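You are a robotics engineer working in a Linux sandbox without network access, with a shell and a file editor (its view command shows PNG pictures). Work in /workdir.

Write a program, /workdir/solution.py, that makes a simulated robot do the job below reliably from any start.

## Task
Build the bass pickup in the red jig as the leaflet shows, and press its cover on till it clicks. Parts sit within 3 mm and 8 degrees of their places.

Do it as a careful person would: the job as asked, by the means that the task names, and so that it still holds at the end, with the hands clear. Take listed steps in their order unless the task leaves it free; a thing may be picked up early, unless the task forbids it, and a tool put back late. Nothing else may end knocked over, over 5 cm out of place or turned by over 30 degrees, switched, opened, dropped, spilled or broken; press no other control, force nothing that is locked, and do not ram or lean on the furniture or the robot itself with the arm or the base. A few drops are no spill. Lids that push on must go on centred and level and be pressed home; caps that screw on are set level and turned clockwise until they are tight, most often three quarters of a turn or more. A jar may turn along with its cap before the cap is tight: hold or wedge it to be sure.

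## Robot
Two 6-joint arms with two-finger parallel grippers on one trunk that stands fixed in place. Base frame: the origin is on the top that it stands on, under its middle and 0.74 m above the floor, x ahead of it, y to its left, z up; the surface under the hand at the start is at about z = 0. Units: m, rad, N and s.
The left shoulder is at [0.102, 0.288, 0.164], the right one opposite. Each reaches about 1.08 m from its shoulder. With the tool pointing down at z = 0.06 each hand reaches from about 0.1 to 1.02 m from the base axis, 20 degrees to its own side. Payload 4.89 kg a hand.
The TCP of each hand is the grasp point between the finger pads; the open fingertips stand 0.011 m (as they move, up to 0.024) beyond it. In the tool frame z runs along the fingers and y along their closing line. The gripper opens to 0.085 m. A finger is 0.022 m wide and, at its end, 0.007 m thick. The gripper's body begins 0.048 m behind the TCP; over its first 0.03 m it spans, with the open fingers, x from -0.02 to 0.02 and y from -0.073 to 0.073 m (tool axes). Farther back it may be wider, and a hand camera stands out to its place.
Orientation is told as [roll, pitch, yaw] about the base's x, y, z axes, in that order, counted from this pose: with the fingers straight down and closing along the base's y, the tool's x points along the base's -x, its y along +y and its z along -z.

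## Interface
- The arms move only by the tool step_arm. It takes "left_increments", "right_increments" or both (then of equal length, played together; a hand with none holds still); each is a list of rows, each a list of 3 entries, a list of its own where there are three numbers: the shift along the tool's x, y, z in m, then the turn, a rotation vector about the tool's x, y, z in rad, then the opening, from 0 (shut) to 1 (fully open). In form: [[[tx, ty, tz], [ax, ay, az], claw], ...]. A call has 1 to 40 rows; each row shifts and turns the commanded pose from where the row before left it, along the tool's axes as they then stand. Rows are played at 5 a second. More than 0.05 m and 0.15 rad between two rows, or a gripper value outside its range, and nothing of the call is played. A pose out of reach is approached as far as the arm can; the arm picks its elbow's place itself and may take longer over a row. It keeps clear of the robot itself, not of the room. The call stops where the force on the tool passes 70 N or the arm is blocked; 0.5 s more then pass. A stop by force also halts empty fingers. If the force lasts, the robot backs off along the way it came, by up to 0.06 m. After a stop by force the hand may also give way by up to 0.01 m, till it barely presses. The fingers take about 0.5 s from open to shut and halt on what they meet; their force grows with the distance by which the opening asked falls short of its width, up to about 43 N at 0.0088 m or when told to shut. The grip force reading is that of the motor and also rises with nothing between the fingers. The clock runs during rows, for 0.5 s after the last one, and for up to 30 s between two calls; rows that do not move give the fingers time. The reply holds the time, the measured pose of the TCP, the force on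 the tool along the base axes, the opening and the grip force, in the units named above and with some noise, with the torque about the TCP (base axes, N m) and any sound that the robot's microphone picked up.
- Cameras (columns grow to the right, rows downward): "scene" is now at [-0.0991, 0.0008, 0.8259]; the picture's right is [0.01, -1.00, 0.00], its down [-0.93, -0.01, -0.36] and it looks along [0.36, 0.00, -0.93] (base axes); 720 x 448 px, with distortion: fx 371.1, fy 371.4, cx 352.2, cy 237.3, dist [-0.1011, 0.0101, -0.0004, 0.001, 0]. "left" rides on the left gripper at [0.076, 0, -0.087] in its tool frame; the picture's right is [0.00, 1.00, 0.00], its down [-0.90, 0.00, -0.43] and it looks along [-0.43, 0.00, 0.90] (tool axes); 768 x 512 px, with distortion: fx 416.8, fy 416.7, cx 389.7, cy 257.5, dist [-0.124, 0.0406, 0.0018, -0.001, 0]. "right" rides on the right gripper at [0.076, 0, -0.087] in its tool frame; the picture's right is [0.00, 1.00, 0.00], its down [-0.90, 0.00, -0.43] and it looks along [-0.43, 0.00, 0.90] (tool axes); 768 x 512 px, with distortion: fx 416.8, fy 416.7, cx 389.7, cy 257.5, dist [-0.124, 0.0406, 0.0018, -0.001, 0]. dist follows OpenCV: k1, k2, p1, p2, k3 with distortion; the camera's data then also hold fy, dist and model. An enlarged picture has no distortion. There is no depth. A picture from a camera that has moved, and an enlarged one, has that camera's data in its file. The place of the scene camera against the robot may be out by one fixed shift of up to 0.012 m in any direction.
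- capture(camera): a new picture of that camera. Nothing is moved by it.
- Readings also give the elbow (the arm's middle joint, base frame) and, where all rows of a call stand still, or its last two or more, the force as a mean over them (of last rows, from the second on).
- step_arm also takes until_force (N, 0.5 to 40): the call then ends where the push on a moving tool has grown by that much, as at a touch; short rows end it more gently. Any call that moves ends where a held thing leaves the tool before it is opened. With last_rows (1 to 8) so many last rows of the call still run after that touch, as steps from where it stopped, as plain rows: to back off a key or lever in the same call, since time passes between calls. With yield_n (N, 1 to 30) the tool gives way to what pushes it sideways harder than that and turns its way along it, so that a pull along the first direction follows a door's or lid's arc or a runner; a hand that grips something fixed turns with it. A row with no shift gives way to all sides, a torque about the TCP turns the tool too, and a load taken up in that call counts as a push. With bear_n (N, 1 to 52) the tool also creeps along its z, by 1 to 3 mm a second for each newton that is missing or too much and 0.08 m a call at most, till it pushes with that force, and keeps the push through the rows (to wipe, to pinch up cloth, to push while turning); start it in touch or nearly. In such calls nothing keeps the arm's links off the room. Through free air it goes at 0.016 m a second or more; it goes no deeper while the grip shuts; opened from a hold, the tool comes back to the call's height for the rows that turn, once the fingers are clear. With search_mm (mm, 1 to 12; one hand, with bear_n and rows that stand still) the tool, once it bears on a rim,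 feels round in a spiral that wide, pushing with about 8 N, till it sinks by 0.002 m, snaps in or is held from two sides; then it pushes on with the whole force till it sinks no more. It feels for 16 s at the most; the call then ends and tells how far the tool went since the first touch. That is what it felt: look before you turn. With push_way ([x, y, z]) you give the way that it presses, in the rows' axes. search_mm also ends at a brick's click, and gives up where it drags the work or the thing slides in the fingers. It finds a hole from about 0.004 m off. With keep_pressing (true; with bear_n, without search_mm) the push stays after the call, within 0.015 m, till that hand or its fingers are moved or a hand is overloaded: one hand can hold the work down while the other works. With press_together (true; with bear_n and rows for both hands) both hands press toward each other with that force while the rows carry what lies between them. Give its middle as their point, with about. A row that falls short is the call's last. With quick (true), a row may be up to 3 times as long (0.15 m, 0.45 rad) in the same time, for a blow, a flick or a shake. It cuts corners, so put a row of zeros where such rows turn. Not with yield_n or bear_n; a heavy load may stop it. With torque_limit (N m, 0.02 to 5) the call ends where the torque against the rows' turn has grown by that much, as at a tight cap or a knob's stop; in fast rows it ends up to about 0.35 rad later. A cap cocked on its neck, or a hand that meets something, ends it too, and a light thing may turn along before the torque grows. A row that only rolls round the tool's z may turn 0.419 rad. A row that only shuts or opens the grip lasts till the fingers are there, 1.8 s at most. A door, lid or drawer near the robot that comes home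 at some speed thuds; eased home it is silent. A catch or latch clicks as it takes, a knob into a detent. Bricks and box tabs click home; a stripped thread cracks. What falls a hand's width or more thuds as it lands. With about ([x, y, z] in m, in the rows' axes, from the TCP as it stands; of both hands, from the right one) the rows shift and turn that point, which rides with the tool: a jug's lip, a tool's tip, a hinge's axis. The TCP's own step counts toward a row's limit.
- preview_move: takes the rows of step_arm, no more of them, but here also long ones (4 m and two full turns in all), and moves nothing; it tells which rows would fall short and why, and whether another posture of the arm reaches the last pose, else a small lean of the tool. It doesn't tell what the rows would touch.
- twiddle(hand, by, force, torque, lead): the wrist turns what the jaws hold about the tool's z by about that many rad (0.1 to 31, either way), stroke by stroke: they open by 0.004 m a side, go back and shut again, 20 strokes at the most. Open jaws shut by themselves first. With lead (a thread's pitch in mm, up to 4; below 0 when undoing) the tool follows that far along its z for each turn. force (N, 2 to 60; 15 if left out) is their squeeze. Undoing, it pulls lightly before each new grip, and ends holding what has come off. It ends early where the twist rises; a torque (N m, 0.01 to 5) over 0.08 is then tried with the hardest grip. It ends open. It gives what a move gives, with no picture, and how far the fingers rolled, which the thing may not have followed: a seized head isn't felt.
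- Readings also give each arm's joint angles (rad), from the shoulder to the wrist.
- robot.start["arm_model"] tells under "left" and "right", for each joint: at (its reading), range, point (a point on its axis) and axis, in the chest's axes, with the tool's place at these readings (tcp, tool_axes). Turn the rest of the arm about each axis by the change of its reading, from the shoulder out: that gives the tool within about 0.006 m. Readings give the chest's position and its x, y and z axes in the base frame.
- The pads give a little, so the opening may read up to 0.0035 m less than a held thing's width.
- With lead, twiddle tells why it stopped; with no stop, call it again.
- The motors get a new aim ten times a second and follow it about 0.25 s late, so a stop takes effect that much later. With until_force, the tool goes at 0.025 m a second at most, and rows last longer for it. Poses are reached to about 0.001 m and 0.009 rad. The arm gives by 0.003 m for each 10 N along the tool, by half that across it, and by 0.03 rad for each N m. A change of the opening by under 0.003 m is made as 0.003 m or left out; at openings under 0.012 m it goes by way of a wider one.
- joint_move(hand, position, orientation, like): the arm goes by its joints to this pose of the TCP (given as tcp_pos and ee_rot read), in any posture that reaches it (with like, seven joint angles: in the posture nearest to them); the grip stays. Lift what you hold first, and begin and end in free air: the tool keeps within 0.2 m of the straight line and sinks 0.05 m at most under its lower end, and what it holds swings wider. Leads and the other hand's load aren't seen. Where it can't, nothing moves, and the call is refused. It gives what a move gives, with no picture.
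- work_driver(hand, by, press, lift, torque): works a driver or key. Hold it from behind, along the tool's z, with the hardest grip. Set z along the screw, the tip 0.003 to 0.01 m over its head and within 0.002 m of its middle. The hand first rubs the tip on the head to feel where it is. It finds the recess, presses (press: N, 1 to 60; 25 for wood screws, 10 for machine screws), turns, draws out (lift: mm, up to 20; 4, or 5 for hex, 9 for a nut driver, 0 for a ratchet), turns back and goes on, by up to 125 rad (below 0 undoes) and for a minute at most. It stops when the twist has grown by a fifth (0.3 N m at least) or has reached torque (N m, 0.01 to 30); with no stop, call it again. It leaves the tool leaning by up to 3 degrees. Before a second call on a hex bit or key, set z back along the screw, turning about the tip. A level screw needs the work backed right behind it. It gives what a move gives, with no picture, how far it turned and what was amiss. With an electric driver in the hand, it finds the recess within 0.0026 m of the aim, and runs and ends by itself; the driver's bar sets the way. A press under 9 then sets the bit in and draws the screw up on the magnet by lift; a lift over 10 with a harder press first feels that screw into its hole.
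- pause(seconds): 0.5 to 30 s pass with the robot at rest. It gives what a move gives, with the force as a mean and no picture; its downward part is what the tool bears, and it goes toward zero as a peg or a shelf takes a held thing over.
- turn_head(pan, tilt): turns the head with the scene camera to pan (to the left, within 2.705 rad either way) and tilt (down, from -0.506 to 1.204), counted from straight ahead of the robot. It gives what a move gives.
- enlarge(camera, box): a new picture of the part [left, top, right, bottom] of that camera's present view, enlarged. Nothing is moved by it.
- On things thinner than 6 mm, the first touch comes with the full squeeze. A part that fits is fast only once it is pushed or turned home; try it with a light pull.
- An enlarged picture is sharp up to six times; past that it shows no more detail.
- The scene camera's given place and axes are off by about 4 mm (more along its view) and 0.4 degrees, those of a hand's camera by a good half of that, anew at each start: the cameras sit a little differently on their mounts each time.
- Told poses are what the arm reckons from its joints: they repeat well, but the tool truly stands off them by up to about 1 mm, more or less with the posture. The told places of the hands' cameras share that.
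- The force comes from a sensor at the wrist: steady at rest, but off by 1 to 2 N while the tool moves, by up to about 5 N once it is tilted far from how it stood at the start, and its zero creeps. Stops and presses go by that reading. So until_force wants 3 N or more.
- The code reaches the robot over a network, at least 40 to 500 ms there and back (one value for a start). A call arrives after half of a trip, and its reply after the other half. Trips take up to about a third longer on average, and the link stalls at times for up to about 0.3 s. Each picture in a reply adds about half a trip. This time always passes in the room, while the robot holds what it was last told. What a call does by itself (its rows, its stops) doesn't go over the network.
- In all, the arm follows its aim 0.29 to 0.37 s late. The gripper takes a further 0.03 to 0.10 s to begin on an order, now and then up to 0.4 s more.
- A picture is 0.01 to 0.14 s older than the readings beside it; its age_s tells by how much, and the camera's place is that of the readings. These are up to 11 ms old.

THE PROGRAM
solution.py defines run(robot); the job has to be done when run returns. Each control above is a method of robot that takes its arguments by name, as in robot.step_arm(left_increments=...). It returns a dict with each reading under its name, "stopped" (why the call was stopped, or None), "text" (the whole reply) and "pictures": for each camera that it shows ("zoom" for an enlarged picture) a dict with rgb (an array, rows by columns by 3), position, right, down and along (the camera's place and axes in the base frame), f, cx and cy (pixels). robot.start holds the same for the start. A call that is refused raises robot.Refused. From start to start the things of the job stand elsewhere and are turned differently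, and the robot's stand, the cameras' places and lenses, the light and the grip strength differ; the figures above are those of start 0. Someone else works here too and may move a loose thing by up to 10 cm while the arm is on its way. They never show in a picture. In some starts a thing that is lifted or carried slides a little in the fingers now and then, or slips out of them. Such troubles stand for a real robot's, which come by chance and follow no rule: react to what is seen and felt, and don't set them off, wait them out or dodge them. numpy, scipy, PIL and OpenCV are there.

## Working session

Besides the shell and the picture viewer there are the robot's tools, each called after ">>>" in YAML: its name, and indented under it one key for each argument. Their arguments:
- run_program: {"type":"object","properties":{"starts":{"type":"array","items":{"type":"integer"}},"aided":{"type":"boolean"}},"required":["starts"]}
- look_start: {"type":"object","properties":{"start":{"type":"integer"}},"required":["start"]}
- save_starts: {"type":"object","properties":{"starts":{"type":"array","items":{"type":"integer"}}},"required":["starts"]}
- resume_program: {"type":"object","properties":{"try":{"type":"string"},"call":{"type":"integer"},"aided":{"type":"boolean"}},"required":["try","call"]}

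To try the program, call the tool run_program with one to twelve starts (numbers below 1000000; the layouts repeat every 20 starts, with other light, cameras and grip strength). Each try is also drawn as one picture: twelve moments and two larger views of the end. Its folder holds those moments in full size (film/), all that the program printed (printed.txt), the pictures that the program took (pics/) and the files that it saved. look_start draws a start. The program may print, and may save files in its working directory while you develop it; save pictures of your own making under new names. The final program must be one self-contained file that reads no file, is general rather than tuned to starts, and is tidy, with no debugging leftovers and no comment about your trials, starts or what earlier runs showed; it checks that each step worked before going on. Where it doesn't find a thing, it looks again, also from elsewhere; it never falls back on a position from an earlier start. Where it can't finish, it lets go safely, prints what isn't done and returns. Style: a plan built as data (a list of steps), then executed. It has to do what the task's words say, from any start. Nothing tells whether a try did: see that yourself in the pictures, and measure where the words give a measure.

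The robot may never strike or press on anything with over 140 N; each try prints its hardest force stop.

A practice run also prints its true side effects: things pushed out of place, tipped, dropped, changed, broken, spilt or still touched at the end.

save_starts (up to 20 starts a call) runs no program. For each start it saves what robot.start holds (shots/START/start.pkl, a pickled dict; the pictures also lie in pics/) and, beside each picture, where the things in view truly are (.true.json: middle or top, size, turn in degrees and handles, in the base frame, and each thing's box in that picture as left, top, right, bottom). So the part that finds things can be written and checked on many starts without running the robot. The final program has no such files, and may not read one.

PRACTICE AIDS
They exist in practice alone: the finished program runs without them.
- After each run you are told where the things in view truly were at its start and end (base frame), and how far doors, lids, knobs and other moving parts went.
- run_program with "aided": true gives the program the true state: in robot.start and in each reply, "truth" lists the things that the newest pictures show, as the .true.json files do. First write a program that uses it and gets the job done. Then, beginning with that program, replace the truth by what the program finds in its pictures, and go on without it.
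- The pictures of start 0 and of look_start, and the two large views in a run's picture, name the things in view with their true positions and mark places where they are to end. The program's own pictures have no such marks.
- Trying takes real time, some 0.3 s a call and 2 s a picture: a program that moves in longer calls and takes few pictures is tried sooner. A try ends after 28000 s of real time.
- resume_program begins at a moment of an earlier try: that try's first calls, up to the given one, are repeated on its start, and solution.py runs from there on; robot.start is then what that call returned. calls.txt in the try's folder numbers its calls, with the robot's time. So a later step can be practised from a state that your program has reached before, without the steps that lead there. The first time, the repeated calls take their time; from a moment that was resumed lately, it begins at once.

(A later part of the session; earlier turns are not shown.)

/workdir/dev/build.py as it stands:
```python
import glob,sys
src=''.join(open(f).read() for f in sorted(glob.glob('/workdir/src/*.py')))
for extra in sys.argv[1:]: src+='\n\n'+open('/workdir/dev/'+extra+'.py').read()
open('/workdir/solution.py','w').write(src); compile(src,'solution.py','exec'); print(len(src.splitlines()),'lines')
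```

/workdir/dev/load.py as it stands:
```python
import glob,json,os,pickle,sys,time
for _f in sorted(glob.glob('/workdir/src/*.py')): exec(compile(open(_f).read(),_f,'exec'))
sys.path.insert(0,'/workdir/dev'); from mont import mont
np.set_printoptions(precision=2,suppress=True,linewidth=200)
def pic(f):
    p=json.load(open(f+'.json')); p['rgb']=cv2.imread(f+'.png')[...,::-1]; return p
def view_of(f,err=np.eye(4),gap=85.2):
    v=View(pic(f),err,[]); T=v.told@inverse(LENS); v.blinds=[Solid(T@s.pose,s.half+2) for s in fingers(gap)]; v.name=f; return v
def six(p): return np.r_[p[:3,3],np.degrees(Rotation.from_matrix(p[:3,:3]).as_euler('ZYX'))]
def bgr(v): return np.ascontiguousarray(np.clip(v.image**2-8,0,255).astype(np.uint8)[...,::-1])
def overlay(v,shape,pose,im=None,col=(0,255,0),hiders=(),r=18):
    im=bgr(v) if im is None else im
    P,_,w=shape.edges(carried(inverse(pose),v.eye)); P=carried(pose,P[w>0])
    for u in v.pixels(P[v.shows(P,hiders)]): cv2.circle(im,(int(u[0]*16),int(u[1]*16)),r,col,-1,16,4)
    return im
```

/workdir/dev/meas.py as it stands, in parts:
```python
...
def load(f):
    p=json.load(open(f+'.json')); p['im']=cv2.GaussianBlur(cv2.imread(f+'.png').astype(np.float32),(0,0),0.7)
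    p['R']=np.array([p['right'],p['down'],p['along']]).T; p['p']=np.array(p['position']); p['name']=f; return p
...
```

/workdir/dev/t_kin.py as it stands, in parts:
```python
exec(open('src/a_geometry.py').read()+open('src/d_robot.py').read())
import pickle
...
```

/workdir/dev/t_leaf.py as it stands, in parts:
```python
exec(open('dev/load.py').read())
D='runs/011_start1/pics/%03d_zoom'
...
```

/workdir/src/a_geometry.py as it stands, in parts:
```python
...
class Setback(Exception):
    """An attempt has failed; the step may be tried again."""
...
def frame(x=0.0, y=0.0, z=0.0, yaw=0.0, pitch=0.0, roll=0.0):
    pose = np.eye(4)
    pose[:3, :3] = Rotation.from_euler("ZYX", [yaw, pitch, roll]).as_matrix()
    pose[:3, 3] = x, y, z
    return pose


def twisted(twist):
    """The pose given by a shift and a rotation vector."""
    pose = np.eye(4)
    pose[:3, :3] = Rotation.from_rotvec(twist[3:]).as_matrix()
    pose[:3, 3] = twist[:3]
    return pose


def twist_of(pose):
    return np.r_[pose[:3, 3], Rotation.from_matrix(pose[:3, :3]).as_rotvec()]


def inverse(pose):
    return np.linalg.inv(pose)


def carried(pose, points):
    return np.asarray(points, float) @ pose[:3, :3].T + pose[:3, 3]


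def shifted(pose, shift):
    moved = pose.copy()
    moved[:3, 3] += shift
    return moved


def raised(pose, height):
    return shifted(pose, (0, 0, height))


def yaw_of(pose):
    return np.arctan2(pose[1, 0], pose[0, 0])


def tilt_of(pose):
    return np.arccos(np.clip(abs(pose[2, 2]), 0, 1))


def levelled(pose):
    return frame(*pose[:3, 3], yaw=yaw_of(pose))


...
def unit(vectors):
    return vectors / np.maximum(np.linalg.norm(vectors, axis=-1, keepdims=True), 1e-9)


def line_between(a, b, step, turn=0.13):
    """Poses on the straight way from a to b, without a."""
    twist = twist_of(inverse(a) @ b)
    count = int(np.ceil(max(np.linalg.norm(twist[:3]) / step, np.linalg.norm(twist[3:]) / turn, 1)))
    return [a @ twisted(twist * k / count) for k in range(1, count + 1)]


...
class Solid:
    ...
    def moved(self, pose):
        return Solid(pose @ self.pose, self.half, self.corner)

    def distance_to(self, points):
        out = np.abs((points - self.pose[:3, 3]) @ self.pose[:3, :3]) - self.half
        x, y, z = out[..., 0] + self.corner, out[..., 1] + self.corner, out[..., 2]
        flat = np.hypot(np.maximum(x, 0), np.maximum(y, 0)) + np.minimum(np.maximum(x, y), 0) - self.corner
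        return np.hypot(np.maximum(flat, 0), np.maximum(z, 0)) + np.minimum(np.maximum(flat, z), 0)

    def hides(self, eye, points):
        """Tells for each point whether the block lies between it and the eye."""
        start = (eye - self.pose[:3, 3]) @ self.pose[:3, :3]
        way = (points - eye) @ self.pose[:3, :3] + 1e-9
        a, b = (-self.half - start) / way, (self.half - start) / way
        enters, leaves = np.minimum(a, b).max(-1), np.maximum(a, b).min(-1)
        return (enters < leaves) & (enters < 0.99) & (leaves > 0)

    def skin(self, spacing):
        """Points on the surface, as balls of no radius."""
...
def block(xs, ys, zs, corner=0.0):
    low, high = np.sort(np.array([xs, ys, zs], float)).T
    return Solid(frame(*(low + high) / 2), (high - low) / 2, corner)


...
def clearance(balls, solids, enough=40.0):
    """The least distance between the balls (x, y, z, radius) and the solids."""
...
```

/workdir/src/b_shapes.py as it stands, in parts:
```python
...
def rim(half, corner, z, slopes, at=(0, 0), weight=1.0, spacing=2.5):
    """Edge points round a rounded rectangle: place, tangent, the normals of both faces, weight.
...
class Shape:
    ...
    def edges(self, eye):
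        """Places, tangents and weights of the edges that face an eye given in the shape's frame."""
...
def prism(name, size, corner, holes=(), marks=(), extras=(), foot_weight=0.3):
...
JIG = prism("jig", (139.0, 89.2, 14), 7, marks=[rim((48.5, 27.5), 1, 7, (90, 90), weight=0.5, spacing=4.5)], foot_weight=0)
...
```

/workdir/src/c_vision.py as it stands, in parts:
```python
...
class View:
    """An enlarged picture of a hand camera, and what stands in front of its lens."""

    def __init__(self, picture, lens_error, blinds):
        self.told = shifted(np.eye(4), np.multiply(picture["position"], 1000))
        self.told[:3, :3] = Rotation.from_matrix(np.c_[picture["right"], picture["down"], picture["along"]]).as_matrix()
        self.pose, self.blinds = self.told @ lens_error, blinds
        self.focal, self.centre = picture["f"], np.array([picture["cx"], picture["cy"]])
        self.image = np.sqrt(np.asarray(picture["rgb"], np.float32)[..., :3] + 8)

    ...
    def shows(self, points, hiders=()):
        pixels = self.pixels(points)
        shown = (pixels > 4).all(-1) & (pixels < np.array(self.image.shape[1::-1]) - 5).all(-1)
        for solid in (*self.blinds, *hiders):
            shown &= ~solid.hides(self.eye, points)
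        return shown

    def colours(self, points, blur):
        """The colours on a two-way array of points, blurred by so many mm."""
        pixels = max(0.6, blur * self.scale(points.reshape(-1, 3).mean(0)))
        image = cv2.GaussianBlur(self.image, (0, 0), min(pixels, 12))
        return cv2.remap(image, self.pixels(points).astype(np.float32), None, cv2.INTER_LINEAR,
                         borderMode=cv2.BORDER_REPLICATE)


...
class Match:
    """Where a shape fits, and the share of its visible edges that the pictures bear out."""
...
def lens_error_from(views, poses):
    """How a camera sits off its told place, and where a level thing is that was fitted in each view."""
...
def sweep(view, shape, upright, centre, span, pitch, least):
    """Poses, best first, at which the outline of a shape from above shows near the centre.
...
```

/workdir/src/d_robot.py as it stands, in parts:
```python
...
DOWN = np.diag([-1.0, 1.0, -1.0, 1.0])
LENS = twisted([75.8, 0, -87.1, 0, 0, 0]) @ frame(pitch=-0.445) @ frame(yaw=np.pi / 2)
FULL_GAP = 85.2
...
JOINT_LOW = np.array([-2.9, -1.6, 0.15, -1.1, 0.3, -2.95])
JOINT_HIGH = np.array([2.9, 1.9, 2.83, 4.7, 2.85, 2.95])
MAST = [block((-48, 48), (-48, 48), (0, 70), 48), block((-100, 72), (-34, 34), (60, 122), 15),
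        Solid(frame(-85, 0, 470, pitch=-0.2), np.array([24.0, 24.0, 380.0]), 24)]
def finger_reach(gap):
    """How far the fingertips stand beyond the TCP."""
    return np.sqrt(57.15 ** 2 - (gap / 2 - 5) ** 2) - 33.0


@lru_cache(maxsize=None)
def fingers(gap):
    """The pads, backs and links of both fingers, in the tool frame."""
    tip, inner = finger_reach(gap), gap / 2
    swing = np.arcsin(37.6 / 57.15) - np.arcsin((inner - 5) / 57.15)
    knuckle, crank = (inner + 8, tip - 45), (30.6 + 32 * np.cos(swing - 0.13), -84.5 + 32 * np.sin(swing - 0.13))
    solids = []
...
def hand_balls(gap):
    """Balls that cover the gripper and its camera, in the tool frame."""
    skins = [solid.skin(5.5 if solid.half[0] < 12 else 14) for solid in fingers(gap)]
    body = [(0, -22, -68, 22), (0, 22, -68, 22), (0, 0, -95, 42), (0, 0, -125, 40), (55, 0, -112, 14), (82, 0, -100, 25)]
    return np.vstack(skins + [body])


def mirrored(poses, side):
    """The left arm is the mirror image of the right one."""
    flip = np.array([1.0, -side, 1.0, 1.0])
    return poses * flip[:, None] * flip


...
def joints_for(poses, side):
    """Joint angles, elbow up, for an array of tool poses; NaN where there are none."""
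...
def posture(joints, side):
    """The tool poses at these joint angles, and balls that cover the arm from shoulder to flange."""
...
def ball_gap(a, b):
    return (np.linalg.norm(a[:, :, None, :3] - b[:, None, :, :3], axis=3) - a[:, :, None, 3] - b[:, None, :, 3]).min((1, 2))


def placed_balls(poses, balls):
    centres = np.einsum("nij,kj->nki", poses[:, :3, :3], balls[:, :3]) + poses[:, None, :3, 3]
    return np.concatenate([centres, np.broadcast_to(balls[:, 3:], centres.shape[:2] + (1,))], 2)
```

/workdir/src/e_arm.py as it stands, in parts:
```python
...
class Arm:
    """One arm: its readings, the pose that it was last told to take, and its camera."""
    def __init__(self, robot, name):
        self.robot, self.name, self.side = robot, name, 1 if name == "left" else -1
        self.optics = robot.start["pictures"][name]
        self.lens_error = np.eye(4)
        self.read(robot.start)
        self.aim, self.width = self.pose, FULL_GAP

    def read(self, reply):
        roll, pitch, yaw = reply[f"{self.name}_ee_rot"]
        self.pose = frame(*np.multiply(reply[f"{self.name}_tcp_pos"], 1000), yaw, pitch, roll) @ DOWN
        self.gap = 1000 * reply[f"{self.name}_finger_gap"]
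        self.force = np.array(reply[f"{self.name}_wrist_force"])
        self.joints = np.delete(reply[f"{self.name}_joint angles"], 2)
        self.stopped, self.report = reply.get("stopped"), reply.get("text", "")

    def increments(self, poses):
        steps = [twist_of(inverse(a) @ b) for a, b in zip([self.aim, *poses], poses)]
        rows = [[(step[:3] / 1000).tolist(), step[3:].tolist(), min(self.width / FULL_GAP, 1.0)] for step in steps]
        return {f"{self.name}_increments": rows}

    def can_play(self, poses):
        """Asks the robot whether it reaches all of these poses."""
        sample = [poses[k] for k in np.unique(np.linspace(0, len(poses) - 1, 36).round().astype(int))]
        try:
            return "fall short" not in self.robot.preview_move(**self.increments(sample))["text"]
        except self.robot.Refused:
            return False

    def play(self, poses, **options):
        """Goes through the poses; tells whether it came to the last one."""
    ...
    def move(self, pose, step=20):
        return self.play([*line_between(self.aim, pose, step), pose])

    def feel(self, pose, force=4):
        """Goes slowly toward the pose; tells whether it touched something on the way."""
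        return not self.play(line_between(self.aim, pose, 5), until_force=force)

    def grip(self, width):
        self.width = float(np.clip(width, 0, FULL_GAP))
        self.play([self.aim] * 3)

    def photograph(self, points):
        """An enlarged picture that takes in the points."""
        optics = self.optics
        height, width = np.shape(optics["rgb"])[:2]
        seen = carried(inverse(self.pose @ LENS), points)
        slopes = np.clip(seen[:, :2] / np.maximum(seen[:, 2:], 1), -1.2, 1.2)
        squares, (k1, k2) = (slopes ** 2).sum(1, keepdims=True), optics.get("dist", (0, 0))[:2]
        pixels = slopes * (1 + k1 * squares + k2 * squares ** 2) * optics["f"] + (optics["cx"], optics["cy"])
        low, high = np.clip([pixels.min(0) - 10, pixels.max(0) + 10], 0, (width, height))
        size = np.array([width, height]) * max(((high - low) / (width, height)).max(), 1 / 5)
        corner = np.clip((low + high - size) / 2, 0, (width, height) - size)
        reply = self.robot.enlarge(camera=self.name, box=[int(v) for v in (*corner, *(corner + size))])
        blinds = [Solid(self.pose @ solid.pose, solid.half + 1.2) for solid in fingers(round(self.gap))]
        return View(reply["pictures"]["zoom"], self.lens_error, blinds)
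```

View /workdir/dev/m.png

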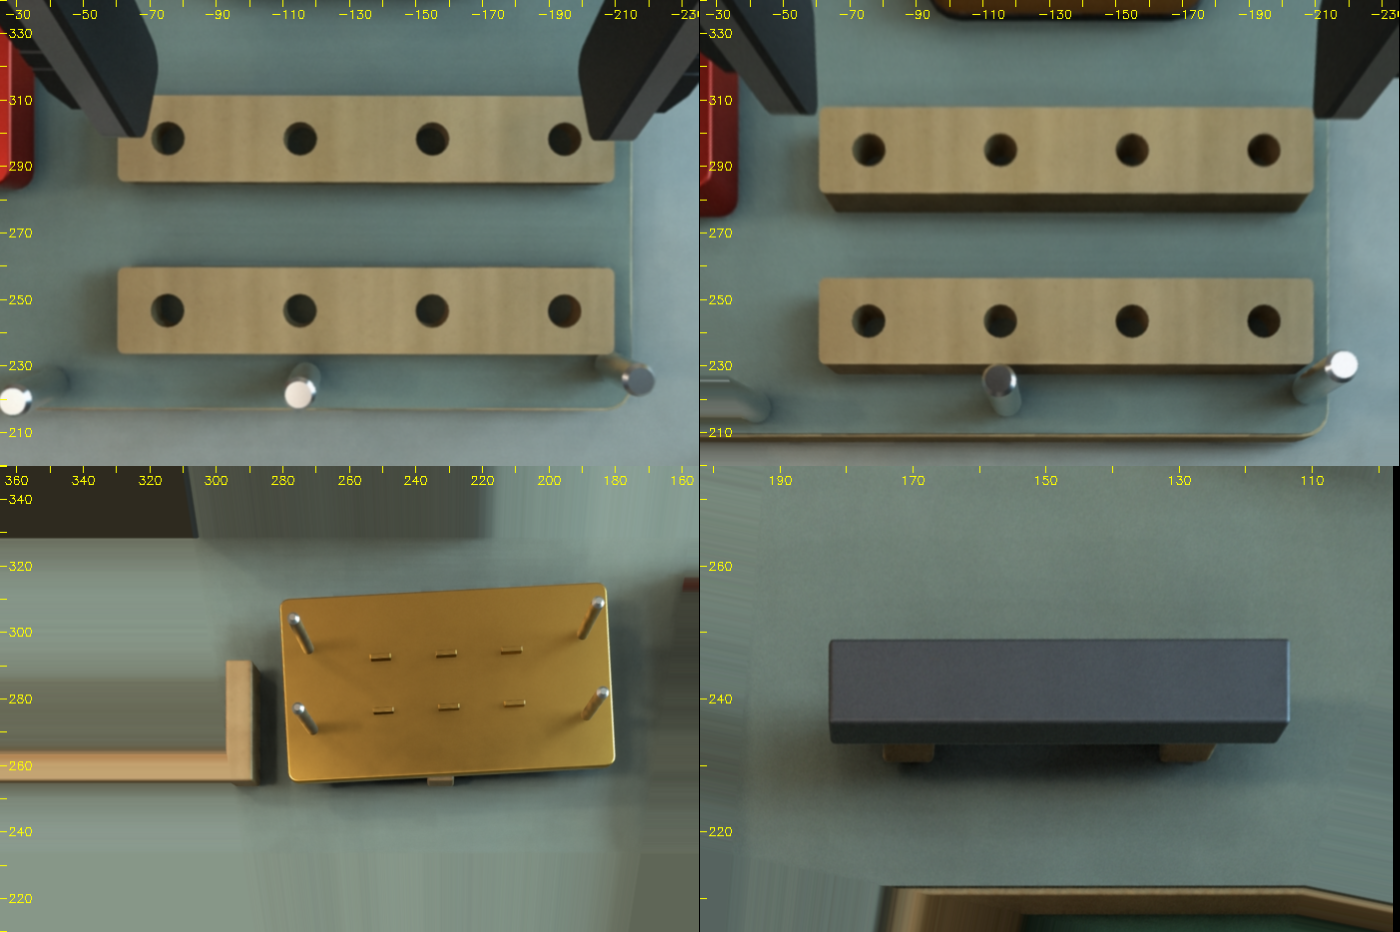

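```bash
cd /workdir && python3 - <<'E'
s=open('src/b_shapes.py').read()
s+='''LEAFLET = prism("leaflet", (420, 302, 2), 1, foot_weight=0)
LEAFLET_LEAN = frame(0, -76, 134, roll=-np.radians(60))
'''
open('src/b_shapes.py','w').write(s)

s=open('src/c_vision.py').read()
s=s.replace('''    def __init__(self, picture, lens_error, blinds):
        self.told = shifted(np.eye(4), np.multiply(picture["position"], 1000))
''','''    def __init__(self, picture, offset, lens_error, blinds):
        self.told = frame(*np.multiply(picture["position"], 1000) + offset)
''')
s+='''

def leaflet_in(views, expected):
    """Where the foot of the leaflet is; it is sought widely round the expected pose."""
    places, tangents, _ = LEAFLET.edges(np.array([0, 0, 1e4]))
    ends = carried(LEAFLET_LEAN, np.stack([places, places + tangents]))
    trials = np.array(list(itertools.product(np.arange(-70, 71, 5), np.arange(-150, 151, 6), np.arange(-0.26, 0.27, 0.02))))
    turns = np.exp(1j * (trials[:, 2] + yaw_of(expected)))[:, None, None]
    spots = (ends[..., :2] @ (1, 1j)) * turns + ((trials[:, :2] + expected[:2, 3]) @ (1, 1j))[:, None, None]
    points = np.stack([spots.real, spots.imag, np.broadcast_to(ends[..., 2], spots.shape)], -1).astype(np.float32)
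    merit = np.zeros(len(trials))
    for view in views:
        image = cv2.GaussianBlur(view.image, (0, 0), 2.0)
        slopes = cv2.Sobel(image, cv2.CV_32F, 1, 0) + 1j * cv2.Sobel(image, cv2.CV_32F, 0, 1)
        field = np.pad((slopes ** 2).sum(2) / ((np.abs(slopes) ** 2).sum(2) + 1.5 ** 2), 1)
        pixels = view.pixels(points)
        columns, rows = np.clip(pixels[:, 0] + 1.5, 0, np.array(field.shape[::-1]) - 1).astype(int).transpose(2, 0, 1)
        merit -= (field[rows, columns] * (unit(pixels[:, 1] - pixels[:, 0]) @ (1, -1j)) ** 2).real.mean(1)
    guesses = [frame(*expected[:2, 3] + (x, y), 0, yaw_of(expected) + yaw) for x, y, yaw in trials[np.argsort(-merit)[:12]]]
    best = max((fit(LEAFLET, guess @ LEAFLET_LEAN, views, (3, 3, 1, 0.002, 0.002, 0.01)) for guess in guesses),
               key=lambda match: match.score)
    return Match(levelled(best.pose @ inverse(LEAFLET_LEAN)), best.score)
'''
open('src/c_vision.py','w').write(s)

s=open('src/e_arm.py').read()
s=s.replace("self.lens_error = np.eye(4)","self.offset, self.lens_error = np.zeros(3), np.eye(4)")
s=s.replace('''frame(*np.multiply(reply[f"{self.name}_tcp_pos"], 1000), yaw''','''frame(*np.multiply(reply[f"{self.name}_tcp_pos"], 1000) + self.offset, yaw''')
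s=s.replace('''View(reply["pictures"]["zoom"], self.lens_error, blinds)''','''View(reply["pictures"]["zoom"], self.offset, self.lens_error, blinds)''')
s=s.replace('''        self.joints = np.delete(reply[f"{self.name}_joint angles"], 2)\n''','')
s=s.replace('''    def increments(self, poses):''','''    def shift_origin(self, shift):
        """Makes the arm's readings agree with the model of the bench."""
        self.offset, self.pose, self.aim = self.offset + shift, shifted(self.pose, shift), shifted(self.aim, shift)

    def increments(self, poses):''')
s=s.replace("self.aim, self.width = self.pose, FULL_GAP","self.aim, self.width, self.load = self.pose, FULL_GAP, None")
open('src/e_arm.py','w').write(s)

s=open('src/d_robot.py').read()
s=s.replace("JOINT_HIGH = np.array([2.9, 1.9, 2.83,","JOINT_HIGH = np.array([2.9, 1.9, 2.775,")
s=s.replace('''    body = [(0, -22''','''    body = [(0, -22''')
old=s[s.index('@lru_cache(maxsize=None)\ndef hand_balls'):s.index('def mirrored')]
s=s.replace(old,'''@lru_cache(maxsize=None)
def finger_balls(gap):
    return np.vstack([solid.skin(5.5 if solid.half[0] < 12 else 14) for solid in fingers(gap)])


''')
s=s.replace('''MAST = [''','''HAND_BALLS = np.array([(0, -22, -68, 22), (0, 22, -68, 22), (0, 0, -95, 42), (0, 0, -125, 40), (55, 0, -112, 14), (82, 0, -100, 25)])
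BASE_BALLS = np.array([(60, -420, z, radius) for z, radius in ((30, 75), (70, 65), (110, 60), (164, 60))])
MAST = [''')
s+='''

def arm_balls(poses, side, gap):
    """For each tool pose, balls round the arm from its base to its fingers; None if it cannot take them all."""
    joints = joints_for(poses, side)
    if not ((joints > JOINT_LOW) & (joints < JOINT_HIGH)).all():
        return None
    limbs = posture(joints, side)[1]
    base = np.tile(BASE_BALLS * (1, -side, 1, 1), (len(joints), 1, 1))
    hand = placed_balls(poses, np.vstack([HAND_BALLS, finger_balls(gap)[::20]]))
    root, forearm, wrist = np.concatenate([base, limbs[:, :17]], 1), limbs[:, 21:33], limbs[:, 33:]
    if min(ball_gap(hand, root).min() - 28, ball_gap(wrist, root).min() - 40, ball_gap(hand, forearm).min() - 22) < 0:
        return None
    return np.concatenate([base, limbs, hand[:, :len(HAND_BALLS)]], 1)
'''
open('src/d_robot.py','w').write(s)
s=open('dev/load.py').read()
s=s.replace("v=View(pic(f),err,[])","v=View(pic(f),off,err,[])").replace("gap=85.2)","gap=85.2,off=np.zeros(3))")
open('dev/load.py','w').write(s)
E
cat > src/f_bench.py <<'E'


# ---------------------------------------------------------------- the model of the bench

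JIG_HEIGHT = 16.0
TABLE = block((-2000, 2000), (-2000, 2000), (-500, 0))
RACKS = [block((-250, -100), (y - 13, y + 13), (-7, 2)) for y in (33, 85)]
FIXTURES = [block((-260, 260), (-115, 115), (-30, -7), 8), block((-70, 70), (-45, 45), (-7, 7), 7), *RACKS,
            *(block((x - 4, x + 4), (-15, 25), (-7, 1)) for x in (143, 207)),
            *(block((x - 4, x + 4), (82, 98), (-7, 1)) for x in (89, 131)),
            *(block((x - 6, x + 6), (y - 4, y + 4), (-7, 1)) for x in (180, 225) for y in (73, 103))]
LEAFLET_UNSEEN = block((360, 760), (-290, 460), (0, 275))
LEAFLET_BODY = block((-214, 214), (-156, 156), (-130, 4)).moved(LEAFLET_LEAN)


@dataclass(eq=False)
class Part:
    shape: Shape
    pose: np.ndarray
    score: float = 1.0
    seated: bool = False

    def solids(self):
        return [solid.moved(self.pose) for solid in self.shape.solids]


@dataclass(eq=False)
class Load:
    """A part in a hand, and its pose in the tool frame."""
    part: Part
    pose: np.ndarray

    def balls(self):
        return np.vstack([solid.moved(self.pose).skin(7) for solid in self.part.shape.solids])


@dataclass(eq=False)
class Bench:
    """Where the jig, with its board and holders, the leaflet and the parts are."""
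    jig: np.ndarray = None
    leaflet: np.ndarray = None
    parts: list = field(default_factory=list)

    def supports(self):
        if self.jig is None:
            return [raised_table(70)]
        return [TABLE, *(solid.moved(self.jig) for solid in FIXTURES)]

    def tall_things(self):
        return [*MAST, LEAFLET_UNSEEN if self.leaflet is None else LEAFLET_BODY.moved(self.leaflet)]

    def obstacles(self, *but):
        return [*self.supports(), *self.tall_things(),
                *(solid for part in self.parts if part not in but for solid in part.solids())]

    def ground(self, points):
        """The height of the table or fixture under each point."""
        heights = np.zeros(len(points))
        for solid in self.supports():
            under = solid.distance_to(np.c_[points[:, :2], np.full(len(points), solid.pose[2, 3])]) < 0
            heights[under] = np.maximum(heights[under], solid.pose[2, 3] + solid.half[2])
        return heights


def raised_table(height):
    return TABLE.moved(frame(z=height))
E
cat > src/g_pilot.py <<'E'


# ---------------------------------------------------------------- planning and making moves

UP = np.array([0.0, 0.0, 1.0])
LIFTS = sorted(itertools.product((0, 25, 60, 130), repeat=2), key=sum)


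def around(centre, radius):
    return centre + radius * np.array([(1, 0, 0), (0, 1, 0), (-1, 0, 0), (0, -1, 0),
                                       (0.7, 0.7, 0), (0.7, -0.7, 0), (-0.7, 0.7, 0), (-0.7, -0.7, 0)])


def swing(start, goal, side):
    """Tool poses along an even turn of all joints, without the start."""
    first, last = joints_for([start, goal], side)
    if np.isnan(first + last).any():
        return [goal]
    rough = posture(np.linspace(first, last, 13), side)[0]
    steps = np.array([twist_of(inverse(a) @ b) for a, b in zip(rough, rough[1:])])
    rows = 12 * max(np.linalg.norm(steps[:, :3], axis=1).max() / 30, np.linalg.norm(steps[:, 3:], axis=1).max() / 0.125)
    return [*posture(np.linspace(first, last, int(rows) + 2), side)[0][1:-1], goal]


class Pilot:
    """Moves one arm at a time, clear of everything in the model of the bench."""

    def __init__(self, robot, bench):
        self.bench = bench
        self.arms = [Arm(robot, "left"), Arm(robot, "right")]
        self.working = None

    def arms_for(self, point):
        """Both arms, the one that suits this place first."""
        border = 0 if self.working is None else -70 * self.working.side
        return self.arms if point[1] > border else self.arms[::-1]

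    def room(self, arm, poses, width, solids, load=None):
        """The least room round the fingers and their load at these poses, with more kept round the arm."""
        poses = np.asarray(poses)
        balls = arm_balls(poses, arm.side, round(width))
        if balls is None:
            return -np.inf
        tips = finger_balls(round(width)) if load is None else np.vstack([finger_balls(round(width)), load.balls()])
        return min(clearance(placed_balls(poses, tips), solids, 20), clearance(balls[:, 9:], solids, 26) - 6)

    def meets_other_arm(self, arm, poses):
        other = self.arms[arm is self.arms[0]]
        own, others = arm_balls(np.asarray(poses), arm.side, 85), arm_balls(other.pose[None], other.side, 85)
        return own is not None and others is not None and ball_gap(own, others).min() < 60

    def routes(self, arm, goal):
        """Ways to the goal, short ones first: a straight leg out, swings, and a straight leg in."""
        start, dice = arm.aim, np.random.default_rng(0)
        ends = [(shifted(start, out * way_out), shifted(goal, back * way_in)) for out, back in LIFTS
                for way_out, way_in in ((UP, UP), (-start[:3, 2], -goal[:3, 2]))]
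        for first, last in ends:
            yield first, last
        for _ in range(150):
            first, last = ends[dice.integers(len(ends))]
            place = dice.uniform((220, -50, 110), (480, 420, 420)) * (1, arm.side, 1)
            yield first, frame(*place, yaw=dice.uniform(-np.pi, np.pi)) @ DOWN, last

    def travel(self, arm, goal, then=()):
        """Takes the arm to the goal, if there is a way and it can go on from there as told."""
        self.employ(arm)
        solids, asked = self.bench.obstacles(arm.load and arm.load.part), 0

        def room(poses):
            return self.room(arm, poses, arm.gap, solids, arm.load)

        room_out, room_in = min(room([arm.aim]) - 0.3, 2), min(room([goal]) - 0.3, 2)
        for stops in self.routes(arm, goal) if room_in > -1 else ():
            if room(stops) < 10:
                continue
            leg_out, leg_in = line_between(arm.aim, stops[0], 20), line_between(stops[-1], goal, 20)
            swings = [swing(a, b, arm.side) for a, b in zip(stops, stops[1:])]
            if room(leg_out) < room_out or room(leg_in) < room_in or any(room(leg) < 10 for leg in swings):
                continue
            poses = [pose for leg in (leg_out, *swings, leg_in) for pose in (*leg, leg[-1])]
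            if self.meets_other_arm(arm, poses[::3]):
                continue
            if arm.can_play([*poses, *then]):
                if not arm.play(poses):
                    raise Setback(f"the {arm.name} arm stopped on its way: {arm.stopped}")
                return True
            asked += 1
            if asked == 3:
                break
        return False

    def employ(self, arm):
        """Parks the other arm, if that has been at work."""
        if self.working not in (None, arm):
            self.park(self.working)
        self.working = arm

    def park(self, arm):
        self.working = arm
        if not any(self.travel(arm, frame(x, arm.side * y, z) @ DOWN) for x, y, z in ((400, 520, 320), (480, 600, 380))):
            raise Setback(f"the {arm.name} arm finds no way out")
        self.working = None

    def outlooks(self, arm, centre, reach, lean):
        """Tool poses from which the camera looks down on the centre at about this lean, handy ones first."""
        poses, costs = [], []
        for extra, bearing, yaw in itertools.product((0, 0.2, 0.4, 0.6), np.arange(8) * np.pi / 4, np.arange(12) * np.pi / 6):
            if lean + extra > 0 or bearing == 0:
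                slant = twisted((lean + extra) * np.array([0, 0, 0, np.cos(bearing), np.sin(bearing), 0]))
                pose = frame(*centre) @ slant @ frame(0, 0, reach, yaw, 0.25) @ DOWN @ frame(*-LENS[:3, 3])
                poses.append(pose)
                costs.append(12 * extra + 2 * tilt_of(pose))
        moves = np.abs(joints_for(poses, arm.side) - joints_for(arm.pose, arm.side)) @ (1, 1, 1, 0.5, 0.5, 0.5)
        return [poses[k] for k in np.argsort(np.nan_to_num(moves, nan=99) + costs)]

    def look(self, arm, centre, radius, reach, lean=0.0, unlike=()):
        """A picture of the place, taken from another side than the views in unlike."""
        self.employ(arm)
        solids, points, tries = self.bench.obstacles(), around(centre, radius), 0
        for pose in self.outlooks(arm, centre, reach, lean):
            eye = (pose @ LENS)[:3, 3]
            if any(unit(eye - centre) @ unit(view.eye - centre) > 0.94 for view in unlike):
                continue
            if any(solid.hides(eye, centre) for solid in self.bench.tall_things()):
                continue
            if self.room(arm, [pose], arm.gap, solids) > 12:
                if self.travel(arm, pose):
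                    return arm.photograph(points)
                tries += 1
                if tries == 6:
                    break
        raise Setback(f"the {arm.name} camera cannot get a view of {centre.round()}")
E
cat > src/h_scout.py <<'E'


# ---------------------------------------------------------------- finding things

class Scout:
    """Finds the jig, the leaflet and the parts, and keeps the model of the bench up to date."""

    def __init__(self, pilot):
        self.pilot, self.bench = pilot, pilot.bench

    def overview(self, arm, pose):
        if not self.pilot.travel(arm, pose @ DOWN):
            return []
        return [arm.photograph(carried(arm.pose @ LENS, [(-9, -9, 1), (9, 9, 1)]))]

    def find_jig(self):
        """Looks down from high up, from one place after another, till the jig shows."""
        for x, y in ((300, 0), (300, 200), (300, -200), (450, 100), (450, -100), (230, 0)):
            arm = self.pilot.arms_for((x, y))[0]
            for view in self.overview(arm, frame(x, y, 330, pitch=0.25)):
                for rough in sweep(view, JIG, frame(z=JIG_HEIGHT), np.array([x - 20.0, y, 0]), 230, 2.0, 0.25)[:6]:
                    match = fit(JIG, rough.pose, [view], (3, 3, 3, 0.003, 0.003, 0.03))
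                    red, green, blue = np.median(view.colours(carried(match.pose, around((0, 0, 7), 38))[None], 1)[0], 0)
                    if match.score > 0.55 and red > 1.15 * max(green, blue):
                        self.bench.jig = frame(*match.pose[:2, 3], JIG_HEIGHT, yaw_of(match.pose) % np.pi)
                        return
        raise Setback("the jig is nowhere in sight")

    def find_leaflet(self):
        expected = self.bench.jig @ frame(70, -150, -JIG_HEIGHT)
        views = []
        for aside in (230, 140):
            for arm in self.pilot.arms_for((0, 0)):
                views += self.overview(arm, expected @ frame(arm.side * aside, -30, 400, (arm.side + 1) * np.pi / 2, 0.1))
            match = leaflet_in(views, expected)
            if match.score > 0.4:
                self.bench.leaflet = match.pose
                return
        raise Setback("the leaflet is nowhere in sight")

    def calibrate(self, arm):
        """Learns how the camera sits from views all round the jig, and the height of the hand from a touch."""
        bench, views, poses = self.bench, [], []
        arm.lens_error = np.eye(4)
        for quarter, height in ((0, 220), (0, 85), (1, 85), (2, 85), (3, 85)):
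            pose = bench.jig @ frame(z=height, yaw=(-1 - arm.side * quarter) * np.pi / 2) @ frame(x=60 - 0.55 * height) @ DOWN
            if self.pilot.travel(arm, pose):
                view = arm.photograph(carried(bench.jig, JIG.rims[:, :3] * 1.1))
                match = fit(JIG, bench.jig, [view], (3, 3, 3, 0.01, 0.01, 0.02))
                if match.score > 0.55:
                    views.append(view)
                    poses.append(match.pose)
        if len(views) < 3:
            raise Setback(f"the {arm.name} camera has too few views of the jig")
        error, seen = lens_error_from(views, poses)
        felt = self.touch_jig(arm, seen) - JIG.half[2]
        arm.lens_error = frame(*LENS[2, :3] * (seen[2, 3] - felt)) @ error
        if not any(other.offset.any() for other in self.pilot.arms):
            bench.jig = frame(*seen[:2, 3], JIG_HEIGHT, yaw_of(seen))
        arm.shift_origin(bench.jig[:3, 3] - (*seen[:2, 3], felt))

    def touch_jig(self, arm, jig):
        """The height at which the shut fingers touch the jig's rim."""
        arm.grip(0)
        hover = jig @ frame(0, 36, JIG.half[2] + finger_reach(0) + 12, -np.pi / 2) @ DOWN
        if not self.pilot.travel(arm, hover) or not arm.feel(raised(hover, -20)):
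            raise Setback(f"the {arm.name} hand does not feel the jig")
        height = arm.pose[2, 3] - finger_reach(0)
        arm.move(raised(hover, 10))
        arm.grip(FULL_GAP)
        return height
E
cat > dev/hooks.py <<'E'
# ---- development hooks
import pickle, time as _time
LOG = dict(views=[], fits=[], notes=[])
class _Counting:
    def __init__(s, robot): s.r = robot; s.n = 0; s.start = robot.start; s.Refused = robot.Refused; s.t = 0
    def __getattr__(s, name):
        def call(**kw):
            s.n += 1; out = getattr(s.r, name)(**kw); s.t = out.get('time_s', s.t)
            if name == 'step_arm': LOG.setdefault('calls', []).append((s.n, {k: v for k, v in kw.items() if 'incr' not in k}, {k: v for k, v in out.items() if k != 'pictures'}))
            return out
        return call
_photo = Arm.photograph
def _photograph(self, points):
    v = _photo(self, points); v.index = len(LOG['views'])
    LOG['views'].append(dict(n=self.robot.n, arm=self.name, offset=self.offset.copy(), err=self.lens_error.copy(), tool=self.pose.copy(), gap=self.gap, told=v.told, tag=LOG.get('tag')))
    return v
Arm.photograph = _photograph
_fit = fit
def fit(shape, guess, views, spread, hiders=(), axes=np.eye(3)):
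    m = _fit(shape, guess, views, spread, hiders, axes)
    LOG['fits'].append(dict(shape=shape.name, guess=guess, views=[v.index for v in views], spread=spread, hiders=[(h.pose, h.half) for h in hiders], axes=axes, pose=m.pose, score=m.score, tag=LOG.get('tag')))
    return m
def six(p): return np.round(np.r_[p[:3, 3], np.degrees(Rotation.from_matrix(p[:3, :3]).as_euler('ZYX'))], 2).tolist()
def save_log(): pickle.dump(LOG, open('log.pkl', 'wb'))
E
cat > dev/x_survey.py <<'E'
def run(robot):
    robot=_Counting(robot); bench=Bench(); pilot=Pilot(robot,bench); scout=Scout(pilot); t0=_time.time()
    try:
        for a in pilot.arms: a.move(raised(a.pose,360-a.pose[2,3]))
        for a in pilot.arms: pilot.park(a)
        LOG['tag']='jig'; scout.find_jig(); LOG['tag']='leaflet'; scout.find_leaflet()
        LOG['tag']='cal'
        for a in pilot.arms_for((0,0)):
            scout.calibrate(a); print(a.name,(twist_of(a.lens_error)*[1,1,1,1e3,1e3,1e3]).round(2),a.offset.round(2))
        print('jig',six(bench.jig),'leaf',six(bench.leaflet),robot.t,_time.time()-t0)
        LOG['jig']=bench.jig; LOG['leaflet']=bench.leaflet; LOG['cells']=[]; LOG['tag']='survey'
        for x,y in [(-340,-150),(-340,20),(-340,190),(-170,190),(-170,20),(-170,-150),(0,-150),(0,20),(0,190),(170,190),(170,20),(170,-150)]:
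            c=carried(bench.jig,(x,y,0))
            try: v=pilot.look(pilot.arms_for(c)[0],c,115,310); LOG['cells'].append((c,v.index))
            except Setback as e: print(e)
        print(robot.t,_time.time()-t0)
    finally: save_log()
E
python3 dev/build.py hooks x_survey
```

```text
943 lines
```

>>> run_program:
  starts: [0]

```text
start 0: the program ran to its end; ended at 172 s after 101 calls; force stops 0; side effects: none; picture: runs/012_start0/film.png
truly, at the start (base frame, m): brass baseplate middle [0.285, 0.233, 0.027], turned -87.0 degrees; maple spacer middle [0.192, 0.27, 0.02], turned -90.0 degrees; alnico bar middle [0.19, 0.2, 0.02], turned -90.0 degrees; wound coil middle [0.402, -0.11, 0.012], turned 89.0 degrees; wound coil middle [0.31, -0.085, 0.015], turned -90.0 degrees; pole piece middle [0.153, 0.01, 0.005], turned 89.0 degrees; pickup cover middle [0.362, 0.265, 0.02], turned -90.0 degrees; orange t-shirt middle [0.429, 0.532, 0.037], its own corners (two of the hem, then the upper outer ends) [[0.438, 0.616, 0.002], [0.455, 0.524, 0.002], [0.328, 0.515, 0.001], [0.503, 0.59, 0.001]], the middle of its top edge [0.366, 0.437, 0.002], 17% lying open; pickup leaflet middle [0.525, 0.14, 0.133], turned -90.0 degrees; yellow duster middle [0.382, -0.358, 0.022], its own corners [[0.504, -0.339, 0.021], [0.442, -0.365, 0.0], [0.274, -0.343, 0.002], [0.249, -0.364, 0.025]], 20% lying open; pickup jig middle [0.28, 0.09, 0.016], turned -90.0 degrees; pickup job board middle [0.28, 0.09, 0.009], turned -90.0 degrees
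truly, at the end (base frame, m): brass baseplate middle [0.285, 0.233, 0.027], turned -87.0 degrees; maple spacer middle [0.192, 0.315, 0.02], turned -90.0 degrees; maple spacer middle [0.192, 0.27, 0.02], turned -90.0 degrees; alnico bar middle [0.19, 0.2, 0.02], turned -90.0 degrees; wound coil middle [0.402, -0.11, 0.012], turned 89.0 degrees; wound coil middle [0.31, -0.085, 0.015], turned -90.0 degrees; pole piece middle [0.153, 0.01, 0.005], turned 89.0 degrees; pickup cover middle [0.362, 0.265, 0.02], turned -90.0 degrees; pickup leaflet middle [0.525, 0.14, 0.133], turned -90.0 degrees; pickup jig middle [0.28, 0.09, 0.016], turned -90.0 degrees; pickup job board middle [0.28, 0.09, 0.009], turned -90.0 degrees; yellow duster middle [0.382, -0.358, 0.022], its own corners [[0.504, -0.339, 0.021], [0.442, -0.365, 0.0], [0.274, -0.343, 0.002], [0.249, -0.364, 0.025]], 20% lying open; orange t-shirt middle [0.429, 0.532, 0.037], its own corners (two of the hem, then the upper outer ends) [[0.438, 0.616, 0.002], [0.455, 0.524, 0.002], [0.328, 0.515, 0.001], [0.503, 0.59, 0.001]], the middle of its top edge [0.366, 0.437, 0.002], 17% lying open
left [1.65 0.96 3.17 0.63 0.59 0.26] [0.   0.   0.73]
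right [ 0.08 -0.74  1.66 -0.71  0.96  0.57] [-0.6   0.83  0.83]
jig [280.05, 89.61, 16.0, 90.0, 0.0, 0.0] leaf [430.89, 139.35, -0.05, 90.05, 0.0, 0.0] 122.9 103.36558318138123
172.2 147.2444498538971
```

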